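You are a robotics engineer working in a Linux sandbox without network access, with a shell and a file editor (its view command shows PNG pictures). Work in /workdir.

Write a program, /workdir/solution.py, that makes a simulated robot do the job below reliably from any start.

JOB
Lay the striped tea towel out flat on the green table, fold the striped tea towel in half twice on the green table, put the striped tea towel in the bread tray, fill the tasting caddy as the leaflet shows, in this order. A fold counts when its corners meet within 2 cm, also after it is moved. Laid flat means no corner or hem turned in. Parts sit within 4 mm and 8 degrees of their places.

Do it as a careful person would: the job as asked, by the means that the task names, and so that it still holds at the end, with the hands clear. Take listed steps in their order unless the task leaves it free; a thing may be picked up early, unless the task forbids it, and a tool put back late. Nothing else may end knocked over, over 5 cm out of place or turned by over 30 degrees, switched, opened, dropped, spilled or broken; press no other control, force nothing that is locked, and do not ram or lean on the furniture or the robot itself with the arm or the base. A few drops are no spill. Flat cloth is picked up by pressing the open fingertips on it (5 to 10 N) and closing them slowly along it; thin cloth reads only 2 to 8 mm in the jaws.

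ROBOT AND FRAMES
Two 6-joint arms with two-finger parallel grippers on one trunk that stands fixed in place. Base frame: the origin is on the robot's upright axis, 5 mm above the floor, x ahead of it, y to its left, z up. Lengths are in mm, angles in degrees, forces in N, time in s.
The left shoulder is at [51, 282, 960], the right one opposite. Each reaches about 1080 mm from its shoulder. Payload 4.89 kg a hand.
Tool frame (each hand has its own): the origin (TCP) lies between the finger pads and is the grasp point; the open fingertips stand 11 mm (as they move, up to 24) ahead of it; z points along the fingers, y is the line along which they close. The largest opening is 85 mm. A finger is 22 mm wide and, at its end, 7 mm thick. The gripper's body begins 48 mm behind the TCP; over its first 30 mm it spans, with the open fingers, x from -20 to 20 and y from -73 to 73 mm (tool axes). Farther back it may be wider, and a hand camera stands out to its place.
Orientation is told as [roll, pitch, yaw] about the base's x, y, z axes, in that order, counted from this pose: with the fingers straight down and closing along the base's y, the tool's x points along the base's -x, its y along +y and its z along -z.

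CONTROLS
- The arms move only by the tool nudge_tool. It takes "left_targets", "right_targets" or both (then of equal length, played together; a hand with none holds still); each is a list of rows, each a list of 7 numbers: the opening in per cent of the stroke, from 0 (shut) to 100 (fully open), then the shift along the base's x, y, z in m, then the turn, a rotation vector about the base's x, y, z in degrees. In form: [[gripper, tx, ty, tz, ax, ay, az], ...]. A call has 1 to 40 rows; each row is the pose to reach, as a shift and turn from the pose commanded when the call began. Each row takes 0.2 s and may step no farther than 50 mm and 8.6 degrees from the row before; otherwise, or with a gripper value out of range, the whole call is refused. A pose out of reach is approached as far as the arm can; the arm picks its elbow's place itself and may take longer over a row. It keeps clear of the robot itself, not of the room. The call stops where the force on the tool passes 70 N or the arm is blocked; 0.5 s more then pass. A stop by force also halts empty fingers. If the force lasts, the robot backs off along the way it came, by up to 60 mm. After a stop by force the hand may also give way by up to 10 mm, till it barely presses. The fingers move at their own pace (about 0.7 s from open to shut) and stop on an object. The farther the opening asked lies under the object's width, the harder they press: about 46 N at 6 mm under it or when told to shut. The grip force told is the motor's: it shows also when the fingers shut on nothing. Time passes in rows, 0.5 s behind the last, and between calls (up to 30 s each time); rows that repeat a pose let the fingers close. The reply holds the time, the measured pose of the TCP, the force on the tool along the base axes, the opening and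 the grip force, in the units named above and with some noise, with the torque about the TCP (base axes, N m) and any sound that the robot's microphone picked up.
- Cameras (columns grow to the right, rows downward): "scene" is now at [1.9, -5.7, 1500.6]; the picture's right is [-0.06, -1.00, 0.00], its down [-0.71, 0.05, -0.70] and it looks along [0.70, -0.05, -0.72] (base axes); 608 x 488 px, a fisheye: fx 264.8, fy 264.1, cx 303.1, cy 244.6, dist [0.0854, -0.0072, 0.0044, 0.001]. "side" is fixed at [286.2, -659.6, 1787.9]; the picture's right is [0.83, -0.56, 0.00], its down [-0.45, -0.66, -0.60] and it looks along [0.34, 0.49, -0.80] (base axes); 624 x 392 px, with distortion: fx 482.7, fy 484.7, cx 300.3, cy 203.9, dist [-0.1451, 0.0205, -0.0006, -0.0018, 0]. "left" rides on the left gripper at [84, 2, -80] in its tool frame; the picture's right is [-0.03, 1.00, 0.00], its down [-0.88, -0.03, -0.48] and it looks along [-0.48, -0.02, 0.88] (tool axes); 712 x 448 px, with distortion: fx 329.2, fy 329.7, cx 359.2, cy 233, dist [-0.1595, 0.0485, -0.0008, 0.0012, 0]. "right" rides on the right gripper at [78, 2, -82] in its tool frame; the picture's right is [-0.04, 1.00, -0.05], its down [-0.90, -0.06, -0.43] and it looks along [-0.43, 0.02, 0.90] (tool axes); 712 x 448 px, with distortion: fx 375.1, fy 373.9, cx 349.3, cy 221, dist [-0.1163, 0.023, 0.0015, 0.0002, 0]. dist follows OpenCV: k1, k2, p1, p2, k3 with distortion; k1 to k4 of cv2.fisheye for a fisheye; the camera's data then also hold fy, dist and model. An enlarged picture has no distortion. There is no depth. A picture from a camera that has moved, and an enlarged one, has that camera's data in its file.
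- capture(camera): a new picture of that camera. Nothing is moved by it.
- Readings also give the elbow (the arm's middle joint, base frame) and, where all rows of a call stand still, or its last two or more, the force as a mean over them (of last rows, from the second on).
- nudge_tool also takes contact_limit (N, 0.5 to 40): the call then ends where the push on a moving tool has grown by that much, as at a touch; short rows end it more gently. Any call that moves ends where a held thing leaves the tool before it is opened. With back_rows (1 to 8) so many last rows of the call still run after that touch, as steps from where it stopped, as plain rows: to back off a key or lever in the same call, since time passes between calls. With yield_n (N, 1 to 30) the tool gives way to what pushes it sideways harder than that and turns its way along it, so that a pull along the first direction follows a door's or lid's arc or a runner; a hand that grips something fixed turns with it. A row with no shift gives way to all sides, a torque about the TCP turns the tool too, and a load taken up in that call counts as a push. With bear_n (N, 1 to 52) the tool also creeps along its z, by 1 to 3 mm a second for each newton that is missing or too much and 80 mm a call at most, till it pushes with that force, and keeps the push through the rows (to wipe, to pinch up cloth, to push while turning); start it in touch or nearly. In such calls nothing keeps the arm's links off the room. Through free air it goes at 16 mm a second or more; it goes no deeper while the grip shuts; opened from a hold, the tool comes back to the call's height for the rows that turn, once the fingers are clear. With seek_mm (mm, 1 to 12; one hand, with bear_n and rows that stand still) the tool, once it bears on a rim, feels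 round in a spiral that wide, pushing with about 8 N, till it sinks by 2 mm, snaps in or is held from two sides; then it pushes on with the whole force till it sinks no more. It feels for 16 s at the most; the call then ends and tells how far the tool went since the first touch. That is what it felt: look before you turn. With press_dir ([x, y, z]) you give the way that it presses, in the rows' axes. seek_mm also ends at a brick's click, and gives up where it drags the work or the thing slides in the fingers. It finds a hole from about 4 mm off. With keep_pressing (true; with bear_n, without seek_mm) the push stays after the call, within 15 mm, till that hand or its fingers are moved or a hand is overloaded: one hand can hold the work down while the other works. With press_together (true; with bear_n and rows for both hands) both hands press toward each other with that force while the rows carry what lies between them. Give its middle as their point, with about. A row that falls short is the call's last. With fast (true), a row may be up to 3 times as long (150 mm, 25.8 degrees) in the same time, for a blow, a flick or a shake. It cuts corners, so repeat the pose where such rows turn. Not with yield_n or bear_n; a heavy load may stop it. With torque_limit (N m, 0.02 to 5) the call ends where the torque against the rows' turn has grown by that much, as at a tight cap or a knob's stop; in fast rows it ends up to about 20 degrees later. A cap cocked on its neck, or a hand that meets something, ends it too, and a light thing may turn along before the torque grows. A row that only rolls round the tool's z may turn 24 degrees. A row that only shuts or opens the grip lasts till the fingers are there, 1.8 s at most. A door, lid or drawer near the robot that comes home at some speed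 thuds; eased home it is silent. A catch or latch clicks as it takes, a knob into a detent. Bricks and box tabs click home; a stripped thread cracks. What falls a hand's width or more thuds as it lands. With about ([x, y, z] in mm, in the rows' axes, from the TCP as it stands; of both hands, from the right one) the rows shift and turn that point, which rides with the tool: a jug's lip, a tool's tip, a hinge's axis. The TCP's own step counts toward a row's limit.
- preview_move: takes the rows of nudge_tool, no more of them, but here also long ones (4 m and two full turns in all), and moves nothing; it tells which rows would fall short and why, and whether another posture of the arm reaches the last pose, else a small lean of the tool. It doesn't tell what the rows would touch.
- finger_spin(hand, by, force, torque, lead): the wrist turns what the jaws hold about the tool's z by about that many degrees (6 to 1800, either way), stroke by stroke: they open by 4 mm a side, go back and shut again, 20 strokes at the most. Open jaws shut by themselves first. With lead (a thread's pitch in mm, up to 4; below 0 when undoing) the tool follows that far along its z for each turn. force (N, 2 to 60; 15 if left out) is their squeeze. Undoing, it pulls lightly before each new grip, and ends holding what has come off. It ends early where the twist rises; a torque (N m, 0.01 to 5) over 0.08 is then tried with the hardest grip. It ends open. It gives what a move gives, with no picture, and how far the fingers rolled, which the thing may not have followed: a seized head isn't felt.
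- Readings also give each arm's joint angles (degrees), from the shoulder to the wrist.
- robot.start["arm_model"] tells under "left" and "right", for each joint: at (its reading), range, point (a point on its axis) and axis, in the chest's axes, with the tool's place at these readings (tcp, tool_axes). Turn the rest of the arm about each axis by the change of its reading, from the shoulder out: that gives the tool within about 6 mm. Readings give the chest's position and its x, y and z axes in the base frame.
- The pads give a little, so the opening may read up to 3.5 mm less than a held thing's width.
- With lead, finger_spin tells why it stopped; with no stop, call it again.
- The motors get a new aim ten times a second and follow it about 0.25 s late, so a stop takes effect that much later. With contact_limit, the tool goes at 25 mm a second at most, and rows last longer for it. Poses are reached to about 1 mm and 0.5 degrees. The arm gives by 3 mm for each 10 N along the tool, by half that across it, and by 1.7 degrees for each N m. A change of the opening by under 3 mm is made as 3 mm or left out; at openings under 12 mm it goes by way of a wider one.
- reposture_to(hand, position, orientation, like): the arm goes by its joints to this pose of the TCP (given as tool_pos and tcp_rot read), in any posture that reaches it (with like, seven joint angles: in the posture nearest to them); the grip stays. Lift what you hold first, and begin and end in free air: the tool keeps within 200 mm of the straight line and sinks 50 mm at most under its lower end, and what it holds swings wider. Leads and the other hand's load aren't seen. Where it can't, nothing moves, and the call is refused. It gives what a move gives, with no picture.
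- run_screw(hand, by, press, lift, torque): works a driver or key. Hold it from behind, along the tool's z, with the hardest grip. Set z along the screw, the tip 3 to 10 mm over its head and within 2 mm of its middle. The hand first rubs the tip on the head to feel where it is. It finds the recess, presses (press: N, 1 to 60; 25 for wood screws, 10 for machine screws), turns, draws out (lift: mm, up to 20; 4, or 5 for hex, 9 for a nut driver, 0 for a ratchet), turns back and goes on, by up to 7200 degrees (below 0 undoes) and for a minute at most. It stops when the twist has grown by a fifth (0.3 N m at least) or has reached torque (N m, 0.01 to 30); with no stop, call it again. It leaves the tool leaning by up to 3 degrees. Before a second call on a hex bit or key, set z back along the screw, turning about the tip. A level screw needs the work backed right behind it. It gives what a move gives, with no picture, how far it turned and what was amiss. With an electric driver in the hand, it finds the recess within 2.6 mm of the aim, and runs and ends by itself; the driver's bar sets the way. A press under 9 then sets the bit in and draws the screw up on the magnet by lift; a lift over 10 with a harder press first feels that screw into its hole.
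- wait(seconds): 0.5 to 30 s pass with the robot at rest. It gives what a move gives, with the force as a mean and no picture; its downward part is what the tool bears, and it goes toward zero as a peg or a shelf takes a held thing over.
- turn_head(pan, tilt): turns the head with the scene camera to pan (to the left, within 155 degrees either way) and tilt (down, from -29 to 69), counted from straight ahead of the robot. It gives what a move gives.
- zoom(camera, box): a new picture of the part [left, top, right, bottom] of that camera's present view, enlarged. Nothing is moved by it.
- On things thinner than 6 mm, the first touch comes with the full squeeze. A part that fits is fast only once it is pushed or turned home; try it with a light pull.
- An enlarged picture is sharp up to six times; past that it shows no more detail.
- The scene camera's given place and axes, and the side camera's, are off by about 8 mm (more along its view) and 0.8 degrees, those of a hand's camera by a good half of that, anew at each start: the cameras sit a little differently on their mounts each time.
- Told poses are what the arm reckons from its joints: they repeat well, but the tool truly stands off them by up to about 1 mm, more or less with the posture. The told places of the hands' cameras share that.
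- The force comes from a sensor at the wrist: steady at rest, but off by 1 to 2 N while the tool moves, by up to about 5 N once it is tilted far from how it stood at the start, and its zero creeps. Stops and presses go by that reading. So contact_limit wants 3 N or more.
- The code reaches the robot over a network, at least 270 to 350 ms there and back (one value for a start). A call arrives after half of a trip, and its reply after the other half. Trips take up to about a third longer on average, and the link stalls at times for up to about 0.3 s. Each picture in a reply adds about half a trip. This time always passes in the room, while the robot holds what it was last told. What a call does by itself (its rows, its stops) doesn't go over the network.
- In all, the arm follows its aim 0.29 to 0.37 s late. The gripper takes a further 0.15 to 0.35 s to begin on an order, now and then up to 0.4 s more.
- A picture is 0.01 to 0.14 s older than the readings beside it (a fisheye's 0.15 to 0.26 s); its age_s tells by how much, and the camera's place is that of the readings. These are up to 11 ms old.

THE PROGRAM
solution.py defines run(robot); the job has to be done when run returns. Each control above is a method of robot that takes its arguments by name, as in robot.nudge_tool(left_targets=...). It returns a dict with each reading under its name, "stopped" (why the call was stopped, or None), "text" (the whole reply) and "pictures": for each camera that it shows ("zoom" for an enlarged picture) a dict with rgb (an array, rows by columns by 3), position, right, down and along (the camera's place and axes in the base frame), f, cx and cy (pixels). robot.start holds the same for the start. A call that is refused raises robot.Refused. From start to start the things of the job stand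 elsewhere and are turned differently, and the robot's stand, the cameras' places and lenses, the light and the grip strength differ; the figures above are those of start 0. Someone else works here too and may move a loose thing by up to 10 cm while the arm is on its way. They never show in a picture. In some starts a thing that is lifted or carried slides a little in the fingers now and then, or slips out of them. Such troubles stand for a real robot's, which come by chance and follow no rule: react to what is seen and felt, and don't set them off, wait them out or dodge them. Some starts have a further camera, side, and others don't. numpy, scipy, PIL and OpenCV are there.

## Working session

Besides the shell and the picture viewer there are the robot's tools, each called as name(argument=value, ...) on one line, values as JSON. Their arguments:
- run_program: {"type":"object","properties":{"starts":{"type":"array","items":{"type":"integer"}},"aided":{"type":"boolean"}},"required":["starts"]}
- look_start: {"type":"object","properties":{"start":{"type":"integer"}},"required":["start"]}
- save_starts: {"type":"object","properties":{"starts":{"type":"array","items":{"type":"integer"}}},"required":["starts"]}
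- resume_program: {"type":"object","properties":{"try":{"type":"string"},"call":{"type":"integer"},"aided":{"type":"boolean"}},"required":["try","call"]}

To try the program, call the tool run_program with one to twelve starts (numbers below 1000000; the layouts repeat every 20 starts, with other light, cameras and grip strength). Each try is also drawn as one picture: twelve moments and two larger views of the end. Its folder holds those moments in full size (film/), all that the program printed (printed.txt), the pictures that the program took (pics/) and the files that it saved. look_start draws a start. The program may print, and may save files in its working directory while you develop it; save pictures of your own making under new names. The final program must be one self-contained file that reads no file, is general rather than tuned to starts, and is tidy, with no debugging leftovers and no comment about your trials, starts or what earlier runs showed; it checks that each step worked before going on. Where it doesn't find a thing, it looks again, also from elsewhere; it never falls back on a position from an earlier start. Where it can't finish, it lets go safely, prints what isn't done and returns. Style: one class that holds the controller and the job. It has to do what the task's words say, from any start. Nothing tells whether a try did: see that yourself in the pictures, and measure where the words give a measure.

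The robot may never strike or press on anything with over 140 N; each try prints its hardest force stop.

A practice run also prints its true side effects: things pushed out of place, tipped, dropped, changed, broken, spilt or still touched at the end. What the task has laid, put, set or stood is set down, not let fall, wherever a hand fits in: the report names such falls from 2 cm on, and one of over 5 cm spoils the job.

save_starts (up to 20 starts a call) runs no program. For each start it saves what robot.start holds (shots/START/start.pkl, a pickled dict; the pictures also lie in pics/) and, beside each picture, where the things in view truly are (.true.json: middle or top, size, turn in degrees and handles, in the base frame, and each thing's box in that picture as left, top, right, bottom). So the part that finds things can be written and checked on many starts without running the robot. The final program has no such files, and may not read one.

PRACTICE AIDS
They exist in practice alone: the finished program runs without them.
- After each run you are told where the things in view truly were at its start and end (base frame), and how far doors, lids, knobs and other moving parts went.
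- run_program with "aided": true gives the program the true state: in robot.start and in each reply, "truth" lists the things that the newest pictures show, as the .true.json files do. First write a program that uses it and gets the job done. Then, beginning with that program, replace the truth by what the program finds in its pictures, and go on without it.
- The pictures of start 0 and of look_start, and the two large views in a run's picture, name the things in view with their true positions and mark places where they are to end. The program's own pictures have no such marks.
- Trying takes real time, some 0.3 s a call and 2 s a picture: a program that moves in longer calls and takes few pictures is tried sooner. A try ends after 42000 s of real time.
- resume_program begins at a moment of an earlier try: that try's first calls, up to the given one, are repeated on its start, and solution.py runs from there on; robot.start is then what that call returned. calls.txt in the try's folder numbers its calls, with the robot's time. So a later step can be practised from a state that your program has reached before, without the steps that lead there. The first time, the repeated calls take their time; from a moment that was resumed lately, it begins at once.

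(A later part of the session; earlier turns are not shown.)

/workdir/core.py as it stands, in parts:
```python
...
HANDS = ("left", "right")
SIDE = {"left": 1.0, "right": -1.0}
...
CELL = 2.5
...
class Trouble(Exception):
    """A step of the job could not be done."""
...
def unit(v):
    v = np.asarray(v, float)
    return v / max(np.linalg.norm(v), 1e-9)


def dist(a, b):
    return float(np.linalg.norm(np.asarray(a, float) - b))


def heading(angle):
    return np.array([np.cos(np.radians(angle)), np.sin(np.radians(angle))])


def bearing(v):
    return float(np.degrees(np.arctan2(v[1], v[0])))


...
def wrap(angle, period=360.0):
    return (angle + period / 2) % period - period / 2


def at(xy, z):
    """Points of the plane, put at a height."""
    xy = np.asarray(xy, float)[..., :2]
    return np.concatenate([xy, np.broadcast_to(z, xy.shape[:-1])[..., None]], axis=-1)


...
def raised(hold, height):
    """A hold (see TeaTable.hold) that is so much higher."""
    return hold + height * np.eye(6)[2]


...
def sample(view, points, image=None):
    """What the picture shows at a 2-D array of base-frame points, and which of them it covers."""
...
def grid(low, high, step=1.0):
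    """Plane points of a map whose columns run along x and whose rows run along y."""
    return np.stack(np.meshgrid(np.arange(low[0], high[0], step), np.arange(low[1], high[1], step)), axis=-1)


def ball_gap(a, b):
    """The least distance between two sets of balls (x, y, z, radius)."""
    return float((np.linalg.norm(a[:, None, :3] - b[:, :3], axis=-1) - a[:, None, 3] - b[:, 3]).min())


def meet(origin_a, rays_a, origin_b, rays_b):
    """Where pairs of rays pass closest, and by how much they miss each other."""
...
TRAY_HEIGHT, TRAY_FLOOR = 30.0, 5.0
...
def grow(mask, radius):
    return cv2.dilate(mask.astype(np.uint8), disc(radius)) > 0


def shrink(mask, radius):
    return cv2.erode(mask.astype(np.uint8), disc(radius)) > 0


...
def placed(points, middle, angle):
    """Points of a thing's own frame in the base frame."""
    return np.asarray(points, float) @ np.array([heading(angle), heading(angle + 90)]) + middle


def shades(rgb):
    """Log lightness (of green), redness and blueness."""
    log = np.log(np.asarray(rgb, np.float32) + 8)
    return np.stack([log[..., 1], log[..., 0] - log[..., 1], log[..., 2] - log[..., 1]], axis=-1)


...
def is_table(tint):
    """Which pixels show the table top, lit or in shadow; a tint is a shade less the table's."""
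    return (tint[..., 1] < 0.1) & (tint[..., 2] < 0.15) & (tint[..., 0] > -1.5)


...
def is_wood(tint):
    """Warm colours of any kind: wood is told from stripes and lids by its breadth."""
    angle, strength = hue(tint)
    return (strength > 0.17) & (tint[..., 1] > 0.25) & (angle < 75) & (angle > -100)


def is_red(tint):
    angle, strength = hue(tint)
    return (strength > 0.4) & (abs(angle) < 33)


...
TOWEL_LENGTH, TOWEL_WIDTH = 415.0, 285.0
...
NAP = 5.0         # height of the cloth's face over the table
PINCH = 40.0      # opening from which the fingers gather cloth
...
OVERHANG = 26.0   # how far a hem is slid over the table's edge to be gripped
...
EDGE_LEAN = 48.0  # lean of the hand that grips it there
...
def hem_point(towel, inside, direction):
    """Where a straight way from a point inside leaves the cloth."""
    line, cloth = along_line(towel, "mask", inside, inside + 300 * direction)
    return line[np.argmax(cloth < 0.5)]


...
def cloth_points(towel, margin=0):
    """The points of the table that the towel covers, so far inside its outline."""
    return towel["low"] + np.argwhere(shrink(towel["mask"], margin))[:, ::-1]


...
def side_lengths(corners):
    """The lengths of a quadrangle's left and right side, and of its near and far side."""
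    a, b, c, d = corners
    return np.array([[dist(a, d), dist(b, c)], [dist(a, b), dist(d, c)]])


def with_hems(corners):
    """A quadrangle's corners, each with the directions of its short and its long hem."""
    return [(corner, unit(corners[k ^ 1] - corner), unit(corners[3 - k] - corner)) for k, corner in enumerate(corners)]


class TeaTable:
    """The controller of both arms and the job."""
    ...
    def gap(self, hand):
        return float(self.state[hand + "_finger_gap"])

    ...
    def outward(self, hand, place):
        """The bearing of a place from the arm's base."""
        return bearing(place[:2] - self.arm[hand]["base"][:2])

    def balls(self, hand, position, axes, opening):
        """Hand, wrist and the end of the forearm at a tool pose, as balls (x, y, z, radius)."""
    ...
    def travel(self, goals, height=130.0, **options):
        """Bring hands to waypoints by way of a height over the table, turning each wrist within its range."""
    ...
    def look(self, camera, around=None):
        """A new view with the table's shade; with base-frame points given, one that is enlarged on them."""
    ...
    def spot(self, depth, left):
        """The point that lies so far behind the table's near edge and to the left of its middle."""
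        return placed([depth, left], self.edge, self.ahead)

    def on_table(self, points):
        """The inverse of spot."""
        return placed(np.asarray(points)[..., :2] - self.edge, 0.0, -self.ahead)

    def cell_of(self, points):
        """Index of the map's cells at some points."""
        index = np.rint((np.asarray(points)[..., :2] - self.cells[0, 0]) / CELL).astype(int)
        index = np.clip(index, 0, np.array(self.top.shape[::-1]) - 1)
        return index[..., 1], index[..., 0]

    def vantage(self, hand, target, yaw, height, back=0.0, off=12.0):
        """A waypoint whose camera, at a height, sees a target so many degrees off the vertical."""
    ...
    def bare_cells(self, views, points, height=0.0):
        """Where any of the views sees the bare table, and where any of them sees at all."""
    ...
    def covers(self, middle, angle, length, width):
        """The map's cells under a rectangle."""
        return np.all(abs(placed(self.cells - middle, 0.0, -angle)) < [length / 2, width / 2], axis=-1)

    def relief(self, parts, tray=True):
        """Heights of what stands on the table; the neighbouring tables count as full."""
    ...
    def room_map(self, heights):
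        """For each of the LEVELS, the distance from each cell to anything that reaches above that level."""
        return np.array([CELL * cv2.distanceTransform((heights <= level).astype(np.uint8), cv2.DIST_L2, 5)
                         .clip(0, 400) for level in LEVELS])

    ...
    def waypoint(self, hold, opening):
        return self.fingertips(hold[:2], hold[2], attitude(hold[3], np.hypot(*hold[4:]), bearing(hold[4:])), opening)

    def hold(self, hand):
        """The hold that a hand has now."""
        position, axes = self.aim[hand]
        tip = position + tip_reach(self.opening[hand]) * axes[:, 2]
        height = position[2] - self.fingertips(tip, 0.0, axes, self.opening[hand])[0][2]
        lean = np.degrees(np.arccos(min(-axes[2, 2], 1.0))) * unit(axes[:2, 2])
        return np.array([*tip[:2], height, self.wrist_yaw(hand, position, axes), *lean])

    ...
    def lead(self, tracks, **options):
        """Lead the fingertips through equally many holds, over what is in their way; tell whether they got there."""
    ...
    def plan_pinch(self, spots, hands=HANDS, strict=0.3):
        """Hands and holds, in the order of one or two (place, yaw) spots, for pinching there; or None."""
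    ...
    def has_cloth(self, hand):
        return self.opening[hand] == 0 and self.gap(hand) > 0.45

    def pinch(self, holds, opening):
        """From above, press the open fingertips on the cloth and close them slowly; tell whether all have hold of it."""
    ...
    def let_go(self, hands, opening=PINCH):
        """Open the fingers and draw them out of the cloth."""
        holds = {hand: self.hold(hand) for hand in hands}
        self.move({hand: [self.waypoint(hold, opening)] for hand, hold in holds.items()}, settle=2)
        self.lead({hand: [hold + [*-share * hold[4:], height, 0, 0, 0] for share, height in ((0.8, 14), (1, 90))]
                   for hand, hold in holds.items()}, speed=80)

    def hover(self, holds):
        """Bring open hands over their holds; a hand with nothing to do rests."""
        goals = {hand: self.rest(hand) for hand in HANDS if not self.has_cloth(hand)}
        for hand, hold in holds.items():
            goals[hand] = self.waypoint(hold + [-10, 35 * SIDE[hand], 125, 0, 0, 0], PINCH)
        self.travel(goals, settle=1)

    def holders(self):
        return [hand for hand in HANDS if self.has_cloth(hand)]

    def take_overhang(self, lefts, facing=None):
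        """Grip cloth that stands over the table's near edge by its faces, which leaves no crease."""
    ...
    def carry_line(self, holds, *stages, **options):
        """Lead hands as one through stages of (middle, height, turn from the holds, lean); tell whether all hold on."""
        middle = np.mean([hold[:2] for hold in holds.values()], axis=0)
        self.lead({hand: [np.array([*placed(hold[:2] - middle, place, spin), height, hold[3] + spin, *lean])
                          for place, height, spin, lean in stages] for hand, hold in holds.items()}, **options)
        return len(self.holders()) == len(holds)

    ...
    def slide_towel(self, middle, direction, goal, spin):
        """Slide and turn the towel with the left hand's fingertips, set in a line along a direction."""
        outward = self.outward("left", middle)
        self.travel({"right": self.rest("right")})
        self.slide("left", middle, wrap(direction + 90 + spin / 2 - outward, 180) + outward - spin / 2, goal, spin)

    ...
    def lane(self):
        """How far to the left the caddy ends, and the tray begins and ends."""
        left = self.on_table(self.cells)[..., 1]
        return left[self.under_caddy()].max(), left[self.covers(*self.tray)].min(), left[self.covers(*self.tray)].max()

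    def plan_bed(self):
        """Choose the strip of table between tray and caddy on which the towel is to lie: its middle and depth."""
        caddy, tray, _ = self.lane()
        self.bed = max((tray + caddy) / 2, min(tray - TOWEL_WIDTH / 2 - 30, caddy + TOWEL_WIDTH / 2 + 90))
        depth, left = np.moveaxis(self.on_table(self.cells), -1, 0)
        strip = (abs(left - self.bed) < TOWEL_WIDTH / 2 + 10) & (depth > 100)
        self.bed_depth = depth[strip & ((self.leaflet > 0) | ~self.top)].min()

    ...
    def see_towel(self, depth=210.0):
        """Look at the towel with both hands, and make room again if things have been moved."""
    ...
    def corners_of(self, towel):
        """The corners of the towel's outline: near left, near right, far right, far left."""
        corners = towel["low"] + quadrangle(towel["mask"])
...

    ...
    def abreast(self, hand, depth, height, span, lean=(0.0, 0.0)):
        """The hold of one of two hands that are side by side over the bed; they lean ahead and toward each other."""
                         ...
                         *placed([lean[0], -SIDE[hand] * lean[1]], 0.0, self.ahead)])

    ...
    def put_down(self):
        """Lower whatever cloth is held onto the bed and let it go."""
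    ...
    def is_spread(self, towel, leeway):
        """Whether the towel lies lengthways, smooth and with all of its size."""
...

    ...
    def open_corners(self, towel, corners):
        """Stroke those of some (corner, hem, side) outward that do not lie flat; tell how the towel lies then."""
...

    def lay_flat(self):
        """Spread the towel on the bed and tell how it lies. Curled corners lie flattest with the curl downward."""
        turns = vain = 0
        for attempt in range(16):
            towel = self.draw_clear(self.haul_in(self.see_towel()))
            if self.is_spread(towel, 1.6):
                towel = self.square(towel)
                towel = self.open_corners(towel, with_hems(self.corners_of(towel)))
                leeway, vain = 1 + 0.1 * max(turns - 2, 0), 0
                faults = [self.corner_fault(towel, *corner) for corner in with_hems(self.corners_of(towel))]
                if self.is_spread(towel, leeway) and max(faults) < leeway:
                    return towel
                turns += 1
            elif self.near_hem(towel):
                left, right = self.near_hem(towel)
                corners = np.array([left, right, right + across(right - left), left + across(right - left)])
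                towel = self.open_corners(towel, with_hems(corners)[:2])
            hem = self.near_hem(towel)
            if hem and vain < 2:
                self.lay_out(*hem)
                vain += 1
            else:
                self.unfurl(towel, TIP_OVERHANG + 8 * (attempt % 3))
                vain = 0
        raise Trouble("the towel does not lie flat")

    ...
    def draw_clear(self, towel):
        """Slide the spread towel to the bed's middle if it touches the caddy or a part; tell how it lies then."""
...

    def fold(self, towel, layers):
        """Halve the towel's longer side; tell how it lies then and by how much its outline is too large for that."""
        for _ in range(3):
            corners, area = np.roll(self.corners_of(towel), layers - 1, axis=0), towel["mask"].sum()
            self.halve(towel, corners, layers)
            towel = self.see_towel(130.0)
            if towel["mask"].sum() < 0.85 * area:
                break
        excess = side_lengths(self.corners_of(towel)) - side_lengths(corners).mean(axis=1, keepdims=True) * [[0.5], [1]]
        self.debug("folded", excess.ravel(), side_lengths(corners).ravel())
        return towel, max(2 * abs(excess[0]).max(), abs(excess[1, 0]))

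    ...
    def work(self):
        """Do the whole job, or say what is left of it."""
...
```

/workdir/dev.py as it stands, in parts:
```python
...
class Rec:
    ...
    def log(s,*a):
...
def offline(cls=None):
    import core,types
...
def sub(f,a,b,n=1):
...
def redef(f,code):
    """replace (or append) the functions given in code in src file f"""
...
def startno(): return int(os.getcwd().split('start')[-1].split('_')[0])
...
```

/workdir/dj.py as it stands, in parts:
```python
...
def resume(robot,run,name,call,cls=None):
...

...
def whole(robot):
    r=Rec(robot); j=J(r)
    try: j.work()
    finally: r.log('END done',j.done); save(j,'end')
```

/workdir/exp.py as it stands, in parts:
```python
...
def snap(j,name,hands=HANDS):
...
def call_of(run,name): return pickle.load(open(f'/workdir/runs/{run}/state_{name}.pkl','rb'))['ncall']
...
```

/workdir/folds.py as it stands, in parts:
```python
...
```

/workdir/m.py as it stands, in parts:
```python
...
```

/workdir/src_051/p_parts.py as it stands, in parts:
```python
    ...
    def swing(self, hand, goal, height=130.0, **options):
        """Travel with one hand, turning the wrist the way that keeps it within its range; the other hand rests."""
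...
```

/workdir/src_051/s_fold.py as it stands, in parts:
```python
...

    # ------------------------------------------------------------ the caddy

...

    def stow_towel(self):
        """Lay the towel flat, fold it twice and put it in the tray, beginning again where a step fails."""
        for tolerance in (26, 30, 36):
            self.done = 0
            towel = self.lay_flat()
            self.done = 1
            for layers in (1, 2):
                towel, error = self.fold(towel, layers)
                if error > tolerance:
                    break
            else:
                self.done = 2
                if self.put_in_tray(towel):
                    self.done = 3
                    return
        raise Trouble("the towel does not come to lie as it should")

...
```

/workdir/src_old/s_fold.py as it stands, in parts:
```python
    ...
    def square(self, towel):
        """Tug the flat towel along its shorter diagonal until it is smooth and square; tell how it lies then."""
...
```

```bash
cd /workdir && python3 folds.py 051 && cat > t26.py <<'E'
from dj import *
seen=set()
for d in sorted(glob.glob('runs/0[345]*'),reverse=True):
    fs=sorted(glob.glob(d+'/state_see*.pkl'))
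    n=int(d.split('start')[-1].split('_')[0])
    if not fs or n in seen: continue
    seen.add(n)
    j=offline(); j.__dict__.update(pickle.load(open(fs[-1],'rb')))
    if j.bed is None: continue
    room=j.room_map(j.relief(j.parts))[0]; dp,lf=np.moveaxis(j.on_table(j.cells),-1,0)
    out=[]
    for lo,hi in((120,125),(150,155),(150,300)):
        m=np.where((dp>lo)&(dp<hi)&(abs(lf-j.bed)<90),room,0); k=np.unravel_index(m.argmax(),m.shape)
        out.append((round(float(m.max())),round(dp[k]),round(lf[k]-j.bed)))
    c,t,_=j.lane()
    print(n,'lane',round(t-c),'at bed',round(float(room[j.cell_of(j.spot(150,j.bed))])),out)
j.facing={h:-SIDE[h]*90 for h in HANDS}
for span in (130,145,155,170,190):
    g=[]
    for depth,z,lean in((-3,9,48),(121,110,0),(245,8,-35)):
        g.append(round(ball_gap(*[j.balls(h,*j.waypoint(j.abreast(h,depth,z,span,(lean,0)),0.)) for h in HANDS])))
    print(span,g)
E
python3 t26.py; grep -h "STATE\|DBG folded" runs/051_start45/log.txt | tail -8;  grep -h "STATE\|DBG folded" runs/051_start46/log.txt | tail -8; grep -h "STATE\|DBG folded" runs/051_start53/log.txt | tail -8; grep -h "STATE\|DBG folded" runs/051_start54/log.txt | tail -12
```

```text
051_start45
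  folded 0.98 [[2.0, 2.0]] open 0.5 03:4 12:3 01:292 23:291 02:295 13:288 [[0.2, -1.6, 3.3, 0.4
  folded 0.5 [[3.6, 4.3]] open 0.25 03:18 12:8 01:8 23:18 02:5 13:22 [[1.3, 4.4, 8.8, -6.2
  tray  open 0.25 03:23 12:7 01:9 23:30 02:13 13:26 
  done  open 0.25 03:23 12:7 01:9 23:30 02:13 13:26 
051_start46
  folded 0.98 [[1.9, 2.9]] open 0.5 03:7 12:4 01:289 23:289 02:291 13:287 [[1.7, 0.7, 4.1, 4.2
  folded 0.5 [[3.6, 3.1]] open 0.26 03:17 12:24 01:8 23:13 02:18 13:23 [[7.1, 3.9, 8.2, -1.5
  tray  open 0.26 03:16 12:10 01:5 23:19 02:12 13:20 
  done  open 0.26 03:16 12:10 01:5 23:19 02:12 13:20 
051_start49
  done  open 0.77 03:330 12:337 01:290 23:290 02:444 13:440 
051_start52
  done  open 0.09 03:372 12:389 01:272 23:266 02:466 13:465 
051_start53
  folded 0.99 [[2.1, 2.1]] open 0.5 03:2 12:5 01:294 23:293 02:292 13:295 [[0.7, -1.3, 7.2, 0.3
  folded 0.5 [[2.7, 3.6]] open 0.26 03:24 12:4 01:15 23:8 02:16 13:11 [[6.0, 7.5, 8.1, -9.3
  tray  open 0.27 03:24 12:6 01:15 23:9 02:17 13:13 
  done  open 0.27 03:24 12:6 01:15 23:9 02:17 13:13 
051_start54
  folded 0.97 [[2.9, 6.0]] open 0.5 03:4 12:11 01:290 23:295 02:298 13:287 [[2.5, 2.1, 8.8, 2.9
  folded 0.5 [[2.9, 4.0]] open 0.27 03:15 12:36 01:13 23:34 02:47 13:5 [[23.6, 1.4, 10.1, -6.5
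  folded 0.99 [[2.3, 2.9]] open 0.49 03:4 12:4 01:290 23:294 02:291 13:293 [[-24.2, -21.7, -32.4, -30.4
  done  open 0.06 03:10 12:16 01:289 23:293 02:294 13:287 
54 lane 326 at bed 169 [(217, 122, 43), (203, 151, 34), (203, 151, 34)]
53 lane 381 at bed 214 [(225, 120, -3), (223, 150, -9), (223, 150, -9)]
52 lane 428 at bed 221 [(230, 121, -3), (229, 150, -9), (229, 150, -9)]
49 lane 360 at bed 215 [(230, 120, -9), (223, 150, -9), (223, 150, -9)]
46 lane 422 at bed 192 [(205, 123, -15), (209, 153, -17), (212, 188, -24)]
45 lane 337 at bed 199 [(220, 122, 12), (208, 150, 9), (208, 150, 9)]
51 lane 445 at bed 217 [(234, 121, -8), (228, 151, -12), (228, 151, -12)]
50 lane 392 at bed 201 [(229, 121, -24), (223, 151, -22), (223, 151, -22)]
48 lane 389 at bed 177 [(214, 122, -30), (207, 152, -33), (207, 152, -33)]
43 lane 386 at bed 204 [(221, 121, -9), (215, 151, -11), (215, 151, -11)]
47 lane 346 at bed 175 [(197, 121, -23), (189, 151, -15), (189, 151, -15)]
44 lane 364 at bed 182 [(194, 121, -10), (190, 151, -8), (190, 151, -8)]
42 lane 360 at bed 196 [(205, 121, 4), (198, 151, 2), (198, 151, 2)]
41 lane 389 at bed 227 [(253, 120, 20), (244, 150, 17), (244, 150, 17)]
40 lane 386 at bed 193 [(211, 122, -4), (205, 150, -16), (205, 150, -16)]
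STATE see17 call 210
STATE see18 call 217
STATE see20 call 230
DBG folded [[0.2, -1.6, 3.3, 0.4], [412.0, 415.4, 293.2, 296.1]]
STATE see22 call 243
DBG folded [[1.3, 4.4, 8.8, -6.2], [295.1, 297.9, 207.1, 205.3]]
STATE see23 call 251
STATE end call 360
STATE see19 call 191
STATE see20 call 198
STATE see22 call 211
DBG folded [[1.7, 0.7, 4.1, 4.2], [406.4, 408.0, 297.2, 287.8]]
STATE see24 call 224
DBG folded [[7.1, 3.9, 8.2, -1.5], [296.7, 296.6, 205.3, 204.3]]
STATE see25 call 232
STATE end call 343
STATE see15 call 167
STATE see16 call 174
STATE see18 call 187
DBG folded [[0.7, -1.3, 7.2, 0.3], [413.1, 419.2, 286.4, 290.7]]
STATE see20 call 200
DBG folded [[6.0, 7.5, 8.1, -9.3], [288.8, 295.7, 208.7, 206.8]]
STATE see21 call 208
STATE end call 317
STATE see35 call 314
STATE see36 call 322
STATE see39 call 341
STATE see40 call 348
STATE see41 call 355
STATE see43 call 368
DBG folded [[-24.2, -21.7, -32.4, -30.4], [410.0, 414.5, 293.6, 298.0]]
STATE see44 call 371
STATE see45 call 379
STATE see48 call 398
STATE see49 call 406
STATE end call 423Traceback (most recent call last):
  File "/workdir/t26.py", line 10, in <module>
    room=j.room_map(j.relief(j.parts))[0]; dp,lf=np.moveaxis(j.on_table(j.cells),-1,0)
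                    ~~~~~~~~^^^^^^^^^
  File "/workdir/core.py", line 946, in relief
    heights[np.linalg.norm(self.cells - part["place"], axis=-1) < 18.5 * self.scale] = 54 + part["foot"]
                                                                                            ~~~~^^^^^^^^
KeyError: 'foot'
```

```bash
cd /workdir && cat > e.py <<'E'
from dev import *
redef('s_fold','''
    def halve(self, towel):
        """Lift the towel by its middle line, so that the halves hang together, and draw them onto the table."""
        corners = self.corners_of(towel)
        crease = unit(corners[0] + corners[3] - corners[1] - corners[2])
        holds = self.plan_pinch([(hem_point(towel, corners.mean(axis=0), way) - 22 * way, bearing(-way))
                                 for way in (crease, -crease)], strict=3)
        if not holds:
            return
        self.hover(holds)
        if self.bare_cells([self.look("left")], cloth_points(towel, 8)[None, ::20], NAP)[0].mean() > 0.05:
            return
        lacking = holds
        for attempt in range(3):
            self.pinch(lacking, PINCH + 5 * attempt)
            self.debug("pinched", [self.gap(hand) for hand in HANDS])
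            lacking = {hand: holds[hand] for hand in holds if not self.has_cloth(hand) or self.gap(hand) < 0.9}
            if not lacking:
                break
        left, right = holds["left"][:2], holds["right"][:2]
        middle, spin = (left + right) / 2, wrap(self.ahead + 90 - bearing(left - right))
        hang, before, back = dist(corners[0], corners[3]) / 2, self.spot(-45, self.bed), -heading(self.ahead)
        up = [(middle + share * (before - middle), hang + 50, share * spin, 0 * back) for share in np.linspace(0, 1, 5)]
        down = [(self.spot(depth, self.bed), height, spin, lean * back)
                for depth, height, lean in ((40, 45, 16), (hang, 22, 40), (hang + 30, 4, 40))]
        if (len(self.holders()) == 2 and self.carry_line(holds, up[0], speed=80, settle=1) and self.debug("up") is None
                and self.carry_line(holds, *up[1:], (before, 70, spin, 0 * back), speed=110, settle=2)
                and self.carry_line(holds, *down, speed=90, settle=1)):
            self.let_go(HANDS, 22.0)
        self.put_down()

    def quarter_turn(self, towel, spin):
        """Turn the folded towel, which lies crossways, where it has the most room; tell how it lies then."""
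        corners = self.corners_of(towel)
        long = bearing(corners[0] + corners[3] - corners[1] - corners[2])
        room = self.room_map(self.relief(self.parts))[0]
        goal = max((self.spot(150, self.bed + aside) for aside in sorted(range(-40, 41, 5), key=abs)),
                   key=lambda place: min(room[self.cell_of(place)], 200))
        self.slide_towel(corners.mean(axis=0), long, goal, wrap(self.ahead + 90 + spin - long))
        return self.see_towel(130.0)

    def slide_over_edge(self, corners, overhang):
        """Slide the folded towel, which lies lengthways, until its near end stands over the table's edge."""
        long, length = bearing(corners[2] + corners[3] - corners[0] - corners[1]), side_lengths(corners)[0].mean()
        self.slide_towel(corners.mean(axis=0), long, self.spot(length / 2 - overhang, self.bed), wrap(self.ahead - long))

    def turn_over(self, towel):
        """Take the near end of the once folded towel by its faces and lay it on the far end."""
        lengths = side_lengths(self.corners_of(towel))[0]
        self.slide_over_edge(self.corners_of(towel), OVERHANG - 2)
        corners = self.on_table(self.corners_of(self.see_towel(130.0)))
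        fars = corners[[3, 2]]
        nears = np.array([far + length * unit(near - far) for near, far, length in zip(corners, fars, lengths)])
        inset = (dist(*nears) - SPAN) / 2
        self.debug("ends", nears.ravel(), fars.ravel())
        if self.take_overhang({hand: near[1] - SIDE[hand] * inset for hand, near in zip(HANDS, nears)}):
            self.debug("pinched", [self.gap(hand) for hand in HANDS])
            tracks = {}
            for hand, near, far in zip(HANDS, nears, fars):
                start = self.hold(hand)
                end = self.spot(*far + (self.on_table(start) - near) * [-1, 1] + [BEYOND, 0])
                end = np.r_[end, DROP, start[3], -TILT * heading(self.ahead)]
                tracks[hand] = [raised(start + share * (end - start), rise * lengths.mean()) for share, rise in ARC]
            self.lead({hand: track[:2] for hand, track in tracks.items()}, speed=70, settle=1)
            self.debug("apex")
            self.lead({hand: track[2:] for hand, track in tracks.items()}, speed=70, settle=1)
            self.debug("down")
        self.let_go(HANDS, 22.0)
''')
sub('d_towel','PRESS = ','SPAN, BEYOND, DROP, TILT = 155.0, 0.0, 10.0, 35.0\nARC = ((0.15, 0.17), (0.5, 0.35), (0.85, 0.17), (1, 0))\nPRESS = ')
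E
python3 e.py; sed -i 's/^for d in sorted(glob.glob(.runs\/0\[345\]\*.)/for d in sorted(glob.glob("runs\/051*")/' t26.py; python3 t26.py | tail -5
cat > solution.py <<'E'
import sys; sys.path.insert(0,"/workdir")
from exp import *
ST={45:'see20',46:'see22',53:'see18',54:'see21'}
class K(J):
    film=('apex','down')
    def debug(s,name,*a):
        super().debug(name,*a)
        if name in('apex','down','pinched'): snap(s,name)
def run(robot):
    n=startno(); run=f'051_start{n}'
    r,j=resume(robot,run,ST[n],call_of(run,ST[n]),K)
    t=j.see_towel(130.)
    t=j.quarter_turn(t,-90)
    c=j.corners_of(t)
    j.turn_over(t)
    t=j.see_towel(130.)
    j.debug('folded',(side_lengths(j.corners_of(t))-side_lengths(c)*[[.5],[1]]).ravel(),side_lengths(c).ravel())
E
grep -h "STATE\|DBG folded" runs/051_start54/log.txt | grep -B1 folded
```

```text
130 [20, 20, 20]
145 [35, 35, 35]
155 [45, 45, 45]
170 [60, 60, 60]
190 [80, 80, 80]
STATE see21 call 208
DBG folded [[2.5, 2.1, 8.8, 2.9], [410.9, 408.6, 292.3, 293.5]]
STATE see23 call 221
DBG folded [[23.6, 1.4, 10.1, -6.5], [295.8, 301.8, 207.4, 207.0]]
--
STATE see43 call 368
DBG folded [[-24.2, -21.7, -32.4, -30.4], [410.0, 414.5, 293.6, 298.0]]
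```

resume_program(try="051_start53", call=187, aided=true)

```text
start 53: the program crashed; ended at 531 s after 5 calls; force stops 0; side effects: none; picture: runs/052_start53/film.png
truly, at the start (base frame, mm): striped tea towel middle [786.0, 7.0, 769.0], its own corners [[880.0, -36.0, 749.0], [855.0, 19.0, 763.0], [639.0, -32.0, 749.0], [732.0, 42.0, 785.0]], 19% lying open; green table top [880.0, 28.0, 748.0], turned -91.0 degrees; bread tray top [806.0, 307.0, 753.0], turned -109.0 degrees; strawberry jam jar middle [671.0, -154.0, 769.0], turned 174.0 degrees; spoon pot middle [862.0, -173.0, 772.0], turned 146.0 degrees; marmalade jar middle [698.0, -251.0, 769.0], turned -173.0 degrees; spoon pot middle [938.0, -208.0, 772.0], turned -143.0 degrees; blueberry jam jar middle [638.0, -339.0, 769.0], turned 167.0 degrees; spoon pot middle [941.0, -350.0, 772.0], turned 153.0 degrees; dowel middle [848.0, -501.0, 824.0], turned -172.0 degrees; plain mini bagel middle [632.0, -477.0, 760.0], turned -136.0 degrees; dowel middle [855.0, -549.0, 824.0], turned -172.0 degrees; cocoa mini bagel middle [722.0, -546.0, 760.0], turned -43.0 degrees; green tea mini bagel middle [644.0, -569.0, 760.0], turned 26.0 degrees; dowel middle [862.0, -595.0, 824.0], turned -172.0 degrees; bread tray middle [806.0, 307.0, 764.0], turned -109.0 degrees
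truly, at the end (base frame, mm): striped tea towel middle [723.0, -6.0, 750.0], its own corners [[630.0, 142.0, 751.0], [623.0, -152.0, 753.0], [621.0, -150.0, 749.0], [630.0, 143.0, 749.0]], 50% lying open; green table top [880.0, 28.0, 748.0], turned -91.0 degrees; bread tray top [806.0, 307.0, 753.0], turned -109.0 degrees; strawberry jam jar middle [699.0, -362.0, 769.0], turned 156.0 degrees; spoon pot middle [613.0, -278.0, 772.0], turned 143.0 degrees; marmalade jar middle [698.0, -251.0, 769.0], turned -173.0 degrees; spoon pot middle [929.0, -265.0, 772.0], turned -147.0 degrees; blueberry jam jar middle [638.0, -339.0, 769.0], turned 167.0 degrees; spoon pot middle [941.0, -350.0, 772.0], turned 153.0 degrees; bread tray middle [806.0, 307.0, 764.0], turned -109.0 degrees; tasting caddy middle [821.0, -314.0, 759.0], turned -80.0 degrees
Traceback (most recent call last):
  File "solution.py", line 13, in run
    t=j.quarter_turn(t,-90)
      ^^^^^^^^^^^^^^
AttributeError: 'K' object has no attribute 'quarter_turn'
```

```bash
cd /workdir && python3 - <<'E'
s=open('src/s_fold.py').read()
r='\n\ndef run(robot):\n    TeaTable(robot).work()\n'
a,b=s.split(r)
a=a.replace('\n    def fold(self',b+'\n    def fold(self')
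open('src/s_fold.py','w').write(a); open('src/z_run.py','w').write(r)
E
python3 dev.py; python3 lint.py | grep -v "unused local"; tail -8 core.py
```

```text
unused globals {'run'}
missing set() unused {'turn_over', 'work', 'quarter_turn', '__init__'}
args halve 1736
long [1481]
        except (Trouble, self.robot.Refused) as trouble:
            print(f"Stopped, since {trouble}. Not done: {'; '.join(STEPS[self.done:])}.")
        finally:
            self.withdraw()


def run(robot):
    TeaTable(robot).work()
```

resume_program(try="051_start53", call=187, aided=true)

```text
start 53: the program ran to its end; ended at 610 s after 41 calls; force stops 0; side effects: none; picture: runs/053_start53/film.png
truly, at the start (base frame, mm): striped tea towel middle [786.0, 7.0, 769.0], its own corners [[880.0, -36.0, 749.0], [855.0, 19.0, 763.0], [639.0, -32.0, 749.0], [732.0, 42.0, 785.0]], 19% lying open; green table top [880.0, 28.0, 748.0], turned -91.0 degrees; bread tray top [806.0, 307.0, 753.0], turned -109.0 degrees; strawberry jam jar middle [671.0, -154.0, 769.0], turned 174.0 degrees; spoon pot middle [862.0, -173.0, 772.0], turned 146.0 degrees; marmalade jar middle [698.0, -251.0, 769.0], turned -173.0 degrees; spoon pot middle [938.0, -208.0, 772.0], turned -143.0 degrees; blueberry jam jar middle [638.0, -339.0, 769.0], turned 167.0 degrees; spoon pot middle [941.0, -350.0, 772.0], turned 153.0 degrees; dowel middle [848.0, -501.0, 824.0], turned -172.0 degrees; plain mini bagel middle [632.0, -477.0, 760.0], turned -136.0 degrees; dowel middle [855.0, -549.0, 824.0], turned -172.0 degrees; cocoa mini bagel middle [722.0, -546.0, 760.0], turned -43.0 degrees; green tea mini bagel middle [644.0, -569.0, 760.0], turned 26.0 degrees; dowel middle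 [862.0, -595.0, 824.0], turned -172.0 degrees; bread tray middle [806.0, 307.0, 764.0], turned -109.0 degrees
truly, at the end (base frame, mm): striped tea towel middle [783.0, -4.0, 752.0], its own corners [[849.0, 93.0, 751.0], [862.0, 84.0, 750.0], [858.0, 85.0, 755.0], [850.0, 92.0, 749.0]], 26% lying open; green table top [880.0, 28.0, 748.0], turned -91.0 degrees; bread tray top [806.0, 307.0, 753.0], turned -109.0 degrees; strawberry jam jar middle [699.0, -362.0, 769.0], turned 156.0 degrees; spoon pot middle [613.0, -278.0, 772.0], turned 143.0 degrees; marmalade jar middle [698.0, -251.0, 769.0], turned -173.0 degrees; spoon pot middle [929.0, -265.0, 772.0], turned -147.0 degrees; blueberry jam jar middle [638.0, -339.0, 769.0], turned 167.0 degrees; spoon pot middle [941.0, -350.0, 772.0], turned 153.0 degrees; bread tray middle [806.0, 307.0, 764.0], turned -109.0 degrees; tasting caddy middle [821.0, -314.0, 759.0], turned -80.0 degrees
```

```bash
cd /workdir && grep "^TC\|^DBG" runs/053_start53/log.txt; python3 m.py v/a.png 4 290 runs/053_start53/see*.png; ls runs/053_start53/see*.png | xargs -n1 basename | tr '\n' ' '
```

```text
TC top [[46, 108, 3], [47, -186, 5], [45, -184, 1], [46, 109, 1]] [0.5, 756.0]
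TC top [[276, 79, 3], [-6, 39, 3], [-5, 40, 1], [277, 80, 2]] [0.49, 758.0]
TC top [[266, 62, 3], [-22, 60, 2], [-21, 61, -2], [267, 62, 1]] [0.5, 757.0]
DBG ends [[-20.5, 67.4, -18.0, -140.7], [268.5, 63.9, 273.6, -139.8]]
DBG pinched [[2.3, 2.3]]
TC pinched [[266, 62, 3], [-19, 58, 25], [-17, 59, 23], [267, 62, 1]]
DBG apex []
TC apex [[266, 62, 3], [117, 55, 133], [117, 57, 130], [267, 62, 1]]
TC apex [[266, 62, 3], [117, 55, 133], [117, 57, 130], [267, 62, 1]]
DBG down []
TC down [[266, 65, 4], [257, 53, 33], [256, 55, 33], [268, 65, 1]]
TC down [[266, 65, 4], [257, 53, 33], [256, 55, 33], [268, 65, 1]]
TC top [[267, 65, 3], [280, 56, 2], [276, 57, 7], [268, 64, 1]] [0.26, 768.0]
DBG folded [[3.8, 4.1, 1.1, 2.9], [289.0, 291.6, 205.2, 203.5]]
see01_top.png see02_top.png see03_top.png see04_pinchedl.png see05_pinchedr.png see06_apex.png see07_apexl.png see08_apexr.png see09_down.png see10_downl.png see11_downr.png see12_top.png 
```

View /workdir/v/a.png

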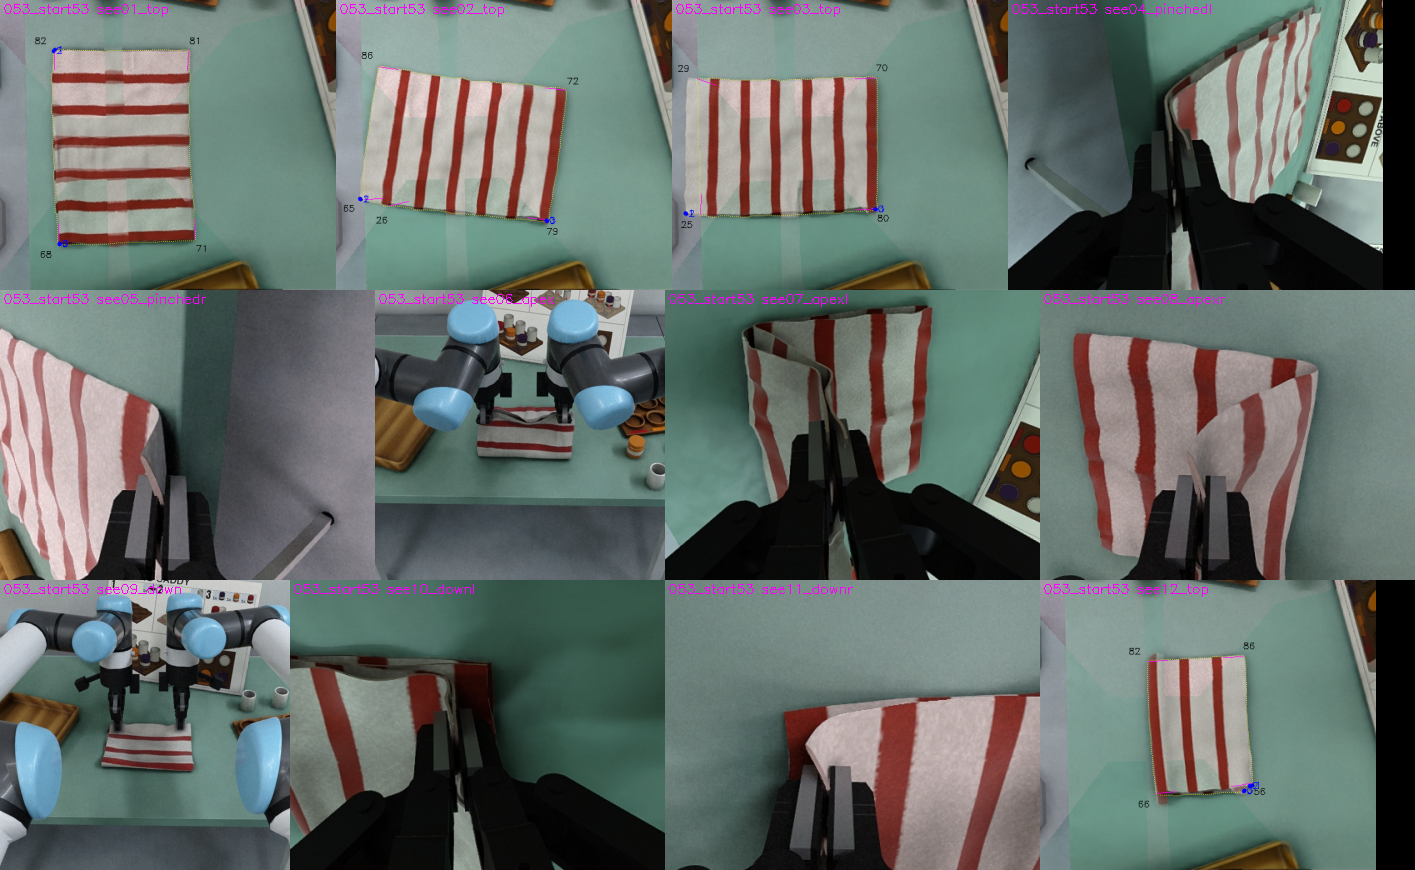

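```bash
cd /workdir && cat > e.py <<'E'
from dev import *
s=open('src/s_fold.py').read()
a=s.index('    def quarter_turn('); b=s.index('    # ------------------------------------------------------------ the caddy')
s=s[:a]+'''    def quarter_turn(self, towel, spin):
        """Turn the folded towel, which lies crossways, where it has the most room; tell how it lies then."""
        corners = self.corners_of(towel)
        long = bearing(corners[0] + corners[3] - corners[1] - corners[2])
        room = self.room_map(self.relief(self.parts))[0]
        goal = max((self.spot(162, self.bed + aside) for aside in sorted(range(-40, 41, 5), key=abs)),
                   key=lambda place: min(room[self.cell_of(place)], 200))
        self.slide_towel(corners.mean(axis=0), long, goal, wrap(self.ahead + 90 + spin - long))
        return self.see_towel(130.0)

    def take_end(self, towel, hands):
        """Slide the near end of the folded towel over the table's edge and grip all its layers.

        Tell where its near and its far corners then lie on the table, the left ones first.
        """
        lengths, widths = side_lengths(self.corners_of(towel))
        span = (widths.mean() - 50) * (len(hands) - 1)
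        for attempt in range(7):
            corners = self.on_table(self.corners_of(towel))
            fars = corners[[3, 2]]
            nears = np.array([far + length * unit(near - far) for near, far, length in zip(corners, fars, lengths)])
            near, far = nears.mean(axis=0), fars.mean(axis=0)
            self.debug("ends", nears.ravel(), fars.ravel())
            if abs(nears[:, 0] + OVERHANG).max() > 5 + attempt:
                self.slide_towel(self.spot(*(near + far) / 2), self.ahead + bearing(far - near),
                                 self.spot(lengths.mean() / 2 - OVERHANG, self.bed), -bearing(far - near))
            elif self.take_overhang({hand: near[1] + SIDE[hand] * span / 2 for hand in hands}):
                self.debug("pinched", [self.gap(hand) for hand in hands])
                return nears, fars
            else:
                self.let_go(hands)
            towel = self.see_towel(130.0)
        raise Trouble("the folded towel could not be gripped")

    def turn_over(self, towel):
        """Take the near end of the once folded towel and lay it, in a slack arc, on the far end."""
        tracks, ahead = {}, heading(self.ahead)
        nears, fars = self.take_end(towel, HANDS)
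        aside = (fars - nears)[:, 1].mean()
        for hand, near, far in zip(HANDS, nears[:, 0], fars[:, 0]):
            start = self.hold(hand)
            depth, left = self.on_table(start)
            end = np.r_[self.spot(far - (depth - near) - FALL_ON, left + aside), 10, start[3], -35 * ahead]
            tracks[hand] = [raised(start + share * (end - start), rise * (far - near))
                            for share, rise in ((0.15, 0.17), (0.5, 0.35), (0.85, 0.17), (1, 0))]
        self.lead(tracks, speed=70, settle=1)
        self.debug("down", [self.gap(hand) for hand in HANDS])
        self.let_go(HANDS, 22.0)

    def misfit(self, towel, depth, width):
        """How far the edges of the folded towel lie apart, told from the size that its outline should have."""
        excess = side_lengths(self.corners_of(towel)) - [[depth], [width]]
        self.debug("folded", excess.ravel(), depth, width)
        return max(2 * abs(excess[0]).max(), abs(excess[1]).max())

    def fold_twice(self, towel, tolerance):
        """Halve the towel's length, then its width; tell how it lies then, or None if its edges do not meet."""
        length, width = side_lengths(self.corners_of(towel)).mean(axis=1)
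        for _ in range(3):
            self.halve(towel)
            towel = self.draw_clear(self.see_towel(130.0))
            if not self.is_spread(towel, 1.2):
                break
        if self.misfit(towel, length / 2, width) > tolerance:
            return None
        self.turn_over(self.quarter_turn(towel, -90))
        towel = self.see_towel(130.0)
        return None if self.misfit(towel, width / 2, length / 2) > tolerance else towel

    # ------------------------------------------------------------ into the tray

    def follow_tray(self, view):
        """Find the tray again by its rim, whatever lies in it; tell whether it has moved."""
        image, seen = sample(view, at(self.cells, self.floor + TRAY_HEIGHT))
        tint = shades(image) - view["table"]
        signs = seen * (is_wood(tint).astype(np.float32) - is_table(tint))
        middle, angle, *sides = self.tray
        near, fits = np.linalg.norm(self.cells - middle, axis=-1) < 120, []
        for spin in range(-30, 31, 2):
            shape = np.all(2 * abs(placed(grid((-200, -200), (201, 201), CELL), 0.0, -angle - spin)) < sides, axis=-1)
            match = near * cv2.filter2D(signs, -1, 2.0 * shape - grow(shape, 5) - shrink(shape, 5))
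            fits.append((match.max(), spin, self.cells[np.unravel_index(match.argmax(), match.shape)]))
        clarity, spin, place = max(fits)
        self.debug("rim", clarity, spin, place - middle)
        moved = clarity > 600 and max(dist(place, middle), 2 * abs(spin)) > 10
        if moved:
            self.tray = (place, angle + spin, *sides)
        return moved

    def put_in_tray(self, towel):
        """Let the folded towel hang beyond the tray and draw it in over the far rim; tell whether it lies inside."""
        nears, fars = self.take_end(self.quarter_turn(towel, 90), ["left"])
        self.debug("taken")
        self.travel({"right": self.vantage("right", self.spot(200, self.bed + 90), self.ahead + 90, 400, 8, 32)})
        holds, length, way = {"left": self.hold("left")}, (fars - nears)[:, 0].mean(), heading(self.ahead)
        hang, spin = length - 22, 0.0
        for _ in range(3):
            start = self.hold("left")[:2]
            self.carry_line(holds, (start + 60 * way, 100, spin, EDGE_LEAN * way),
                            (start + 100 * way, hang + 60, spin, 25 * way), speed=80, settle=1)
            for _ in range(3):
                middle, angle, room, _ = self.tray
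                spin = wrap(angle - self.ahead, 180)
                way = heading(self.ahead + spin)
                rim, end = middle + (room / 2 - 5) * way, min(room - 46, (room + length) / 2 - 15)
                self.carry_line(holds, (rim + 45 * way, hang + 60, spin, 25 * way), speed=100, settle=2)
                if not self.follow_tray(self.look("right")):
                    break
            inward = [(rim - inside * way, height, spin, EDGE_LEAN * way)
                      for inside, height in ((0.25 * hang, 0.8 * hang), (0.7 * hang, 0.35 * hang + 10), (end, 22))]
            kept = (self.has_cloth("left")
                    and self.carry_line(holds, (rim + 45 * way, hang + 4, spin, 25 * way), speed=100, settle=1)
                    and self.carry_line(holds, *inward, speed=70, settle=1))
            if not kept or not self.follow_tray(self.look("right")):
                break
        self.let_go(["left"], 18.0)
        return self.lies_in_tray(towel["mask"].sum())

    def lies_in_tray(self, area):
        """Whether white cloth of about this area shows inside the tray's rim, and none on it."""
        middle = self.tray[0]
        self.swing("left", self.vantage("left", middle, self.outward("left", middle), 400, 12, 12), settle=1)
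        view = self.look("left")
        self.follow_tray(view)
        image, seen = sample(view, at(self.cells, self.floor + TRAY_HEIGHT))
        tint = shades(image) - view["table"]
        white = seen & ~is_wood(tint) & ~is_table(tint)
        tray = self.covers(*self.tray)
        inside, outside = (CELL ** 2 * white[part].sum() for part in (tray, grow(tray, 20 / CELL) & ~tray & self.top))
        self.debug("tray", inside / area, outside / area)
        return inside > 0.45 * area and outside < 0.1 * area

'''+s[b:]
open('src/s_fold.py','w').write(s)
redef('s_fold','''
    def stow_towel(self):
        """Lay the towel flat, fold it twice and put it in the tray, beginning again where a step fails."""
        for attempt, tolerance in enumerate((20, 22, 26, 36)):
            self.done = 0
            towel = self.lay_flat(folded=attempt > 0)
            self.done = 1
            towel = self.fold_twice(towel, tolerance)
            if towel:
                self.done = 2
                if self.put_in_tray(towel):
                    self.done = 3
                    return
        raise Trouble("the towel does not come to lie as it should")
''')
sub('d_towel','SPAN, BEYOND, DROP, TILT = 155.0, 0.0, 10.0, 35.0\nARC = ((0.15, 0.17), (0.5, 0.35), (0.85, 0.17), (1, 0))\n','FALL_ON = 10.0    # how far an end that is laid over slips on as the fingers leave it\n')
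sub('r_towel','''        self.bed = max((tray + caddy) / 2, min(tray - TOWEL_WIDTH / 2 - 30, caddy + TOWEL_WIDTH / 2 + 90))
''','''        self.bed = max((tray + caddy) / 2, caddy + TOWEL_WIDTH / 2 + np.clip(tray - caddy - TOWEL_WIDTH - 30, 30, 90))
''')
sub('r_towel','def lay_flat(self):','def lay_flat(self, folded):')
sub('r_towel','turns = vain = 0','turns, vain = 0, 2 * folded')
sub('r_towel','''                towel = self.square(towel)
                towel = self.open_corners(towel, with_hems(self.corners_of(towel)))
''','''                squared = self.square(towel)
                towel = self.open_corners(squared, with_hems(self.corners_of(squared)))
                if towel is not squared:
                    towel = self.square(towel)
''')
sub('c_things','(abs(angle) < 33)','(angle > -55) & (angle < 45)')
E
python3 e.py; python3 lint.py | grep -v "unused local"; sed -n '/def swing/,/^$/p' src/p_parts.py
cat > solution.py <<'E'
import sys; sys.path.insert(0,"/workdir")
from exp import *
ST={45:'see20',46:'see22',53:'see18',54:'see21'}
def run(robot):
    n=startno(); run=f'051_start{n}'
    r,j=resume(robot,run,ST[n],call_of(run,ST[n]))
    t=j.see_towel(130.)
    L,W=side_lengths(j.corners_of(t)).mean(1)
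    j.turn_over(j.quarter_turn(t,-90))
    t=j.see_towel(130.)
    j.misfit(t,W/2,L)
    j.put_in_tray(t); r.log('END done')
E
```

```text
unused globals {'run'}
missing set() unused {'__init__', 'work'}
long [1480]
    def swing(self, hand, goal, height=130.0, **options):
        """Travel with one hand, turning the wrist the way that keeps it within its range; the other hand rests."""
        if dist(self.aim[OTHER[hand]][0], self.rest(OTHER[hand])[0]) > 20:
            self.travel({OTHER[hand]: self.rest(OTHER[hand])})
        return self.travel({hand: goal}, height, **options)
```

resume_program(try="051_start53", call=187, aided=true)

```text
start 53: the program ran to its end; ended at 704 s after 66 calls; force stops 0; side effects: none; picture: runs/054_start53/film.png
truly, at the start (base frame, mm): striped tea towel middle [786.0, 7.0, 769.0], its own corners [[880.0, -36.0, 749.0], [855.0, 19.0, 763.0], [639.0, -32.0, 749.0], [732.0, 42.0, 785.0]], 19% lying open; green table top [880.0, 28.0, 748.0], turned -91.0 degrees; bread tray top [806.0, 307.0, 753.0], turned -109.0 degrees; strawberry jam jar middle [671.0, -154.0, 769.0], turned 174.0 degrees; spoon pot middle [862.0, -173.0, 772.0], turned 146.0 degrees; marmalade jar middle [698.0, -251.0, 769.0], turned -173.0 degrees; spoon pot middle [938.0, -208.0, 772.0], turned -143.0 degrees; blueberry jam jar middle [638.0, -339.0, 769.0], turned 167.0 degrees; spoon pot middle [941.0, -350.0, 772.0], turned 153.0 degrees; dowel middle [848.0, -501.0, 824.0], turned -172.0 degrees; plain mini bagel middle [632.0, -477.0, 760.0], turned -136.0 degrees; dowel middle [855.0, -549.0, 824.0], turned -172.0 degrees; cocoa mini bagel middle [722.0, -546.0, 760.0], turned -43.0 degrees; green tea mini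 bagel middle [644.0, -569.0, 760.0], turned 26.0 degrees; dowel middle [862.0, -595.0, 824.0], turned -172.0 degrees; bread tray middle [806.0, 307.0, 764.0], turned -109.0 degrees
truly, at the end (base frame, mm): striped tea towel middle [791.0, 310.0, 757.0], its own corners [[721.0, 405.0, 756.0], [729.0, 412.0, 757.0], [725.0, 407.0, 763.0], [722.0, 404.0, 754.0]], 26% lying open; green table top [880.0, 28.0, 748.0], turned -91.0 degrees; bread tray top [806.0, 307.0, 753.0], turned -109.0 degrees; strawberry jam jar middle [699.0, -362.0, 769.0], turned 156.0 degrees; spoon pot middle [613.0, -278.0, 772.0], turned 143.0 degrees; marmalade jar middle [698.0, -251.0, 769.0], turned -173.0 degrees; spoon pot middle [929.0, -265.0, 772.0], turned -147.0 degrees; blueberry jam jar middle [638.0, -339.0, 769.0], turned 167.0 degrees; spoon pot middle [941.0, -350.0, 772.0], turned 153.0 degrees; bread tray middle [806.0, 307.0, 764.0], turned -109.0 degrees; plain mini bagel middle [632.0, -477.0, 760.0], turned -136.0 degrees; green tea mini bagel middle [644.0, -569.0, 760.0], turned 26.0 degrees; cocoa mini bagel middle [722.0, -546.0, 760.0], turned -43.0 degrees; collar middle [631.0, -725.0, 756.0], turned 140.0 degrees; plain mini bagel middle [727.0, -627.0, 760.0], turned -180.0 degrees; folded yellow t-shirt middle [856.0, 659.0, 797.0]
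```

```bash
cd /workdir && grep "^TC\|^DBG" runs/054_start53/log.txt; python3 m.py v/a.png 3 290 runs/054_start53/see0[456]*.png $(ls runs/054_start53/pics/*.png | tail -3)
```

```text
TC top [[46, 108, 3], [47, -186, 5], [45, -184, 1], [46, 109, 1]] [0.5, 756.0]
TC top [[283, 80, 3], [4, 36, 3], [4, 37, 1], [284, 81, 2]] [0.48, 760.0]
DBG ends [[0.3, 40.6, 37.8, -160.2], [286.6, 81.7, 325.1, -118.3]]
TC top [[263, 60, 3], [-25, 61, -5], [-22, 62, -10], [264, 60, 1]] [0.49, 757.0]
DBG ends [[-23.2, 68.7, -21.9, -139.3], [266.0, 62.1, 268.5, -141.1]]
DBG pinched [[2.3, 2.3]]
DBG down [[2.3, 2.3]]
TC top [[260, 62, 3], [271, 57, 3], [265, 59, 8], [262, 63, 1]] [0.26, 768.0]
DBG folded [[3.3, 0.3, -3.4, 1.3], 146.07, 207.87]
TC top [[64, 31, 3], [70, 41, 3], [68, 35, 8], [64, 33, 1]] [0.25, 768.0]
DBG ends [[63.3, 38.5, 59.5, -106.5], [271.4, 35.0, 264.7, -113.7]]
TC top [[-21, 27, -3], [-15, 38, 0], [-18, 32, 6], [-20, 29, -5]] [0.25, 767.0]
DBG ends [[-22.7, 32.0, -22.9, -110.7], [185.4, 40.1, 182.5, -109.5]]
DBG pinched [[4.0]]
DBG taken []
TC taken [[-22, 27, 7], [-18, 35, 4], [-18, 31, 12], [-23, 26, 5]]
DBG rim [553.0, 12, [-28.0, -30.3]]
DBG rim [549.0, 12, [-25.5, -32.8]]
DBG rim [3548.0, 0, [2.0, -0.3]]
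DBG tray [0.63, 0.01]
```

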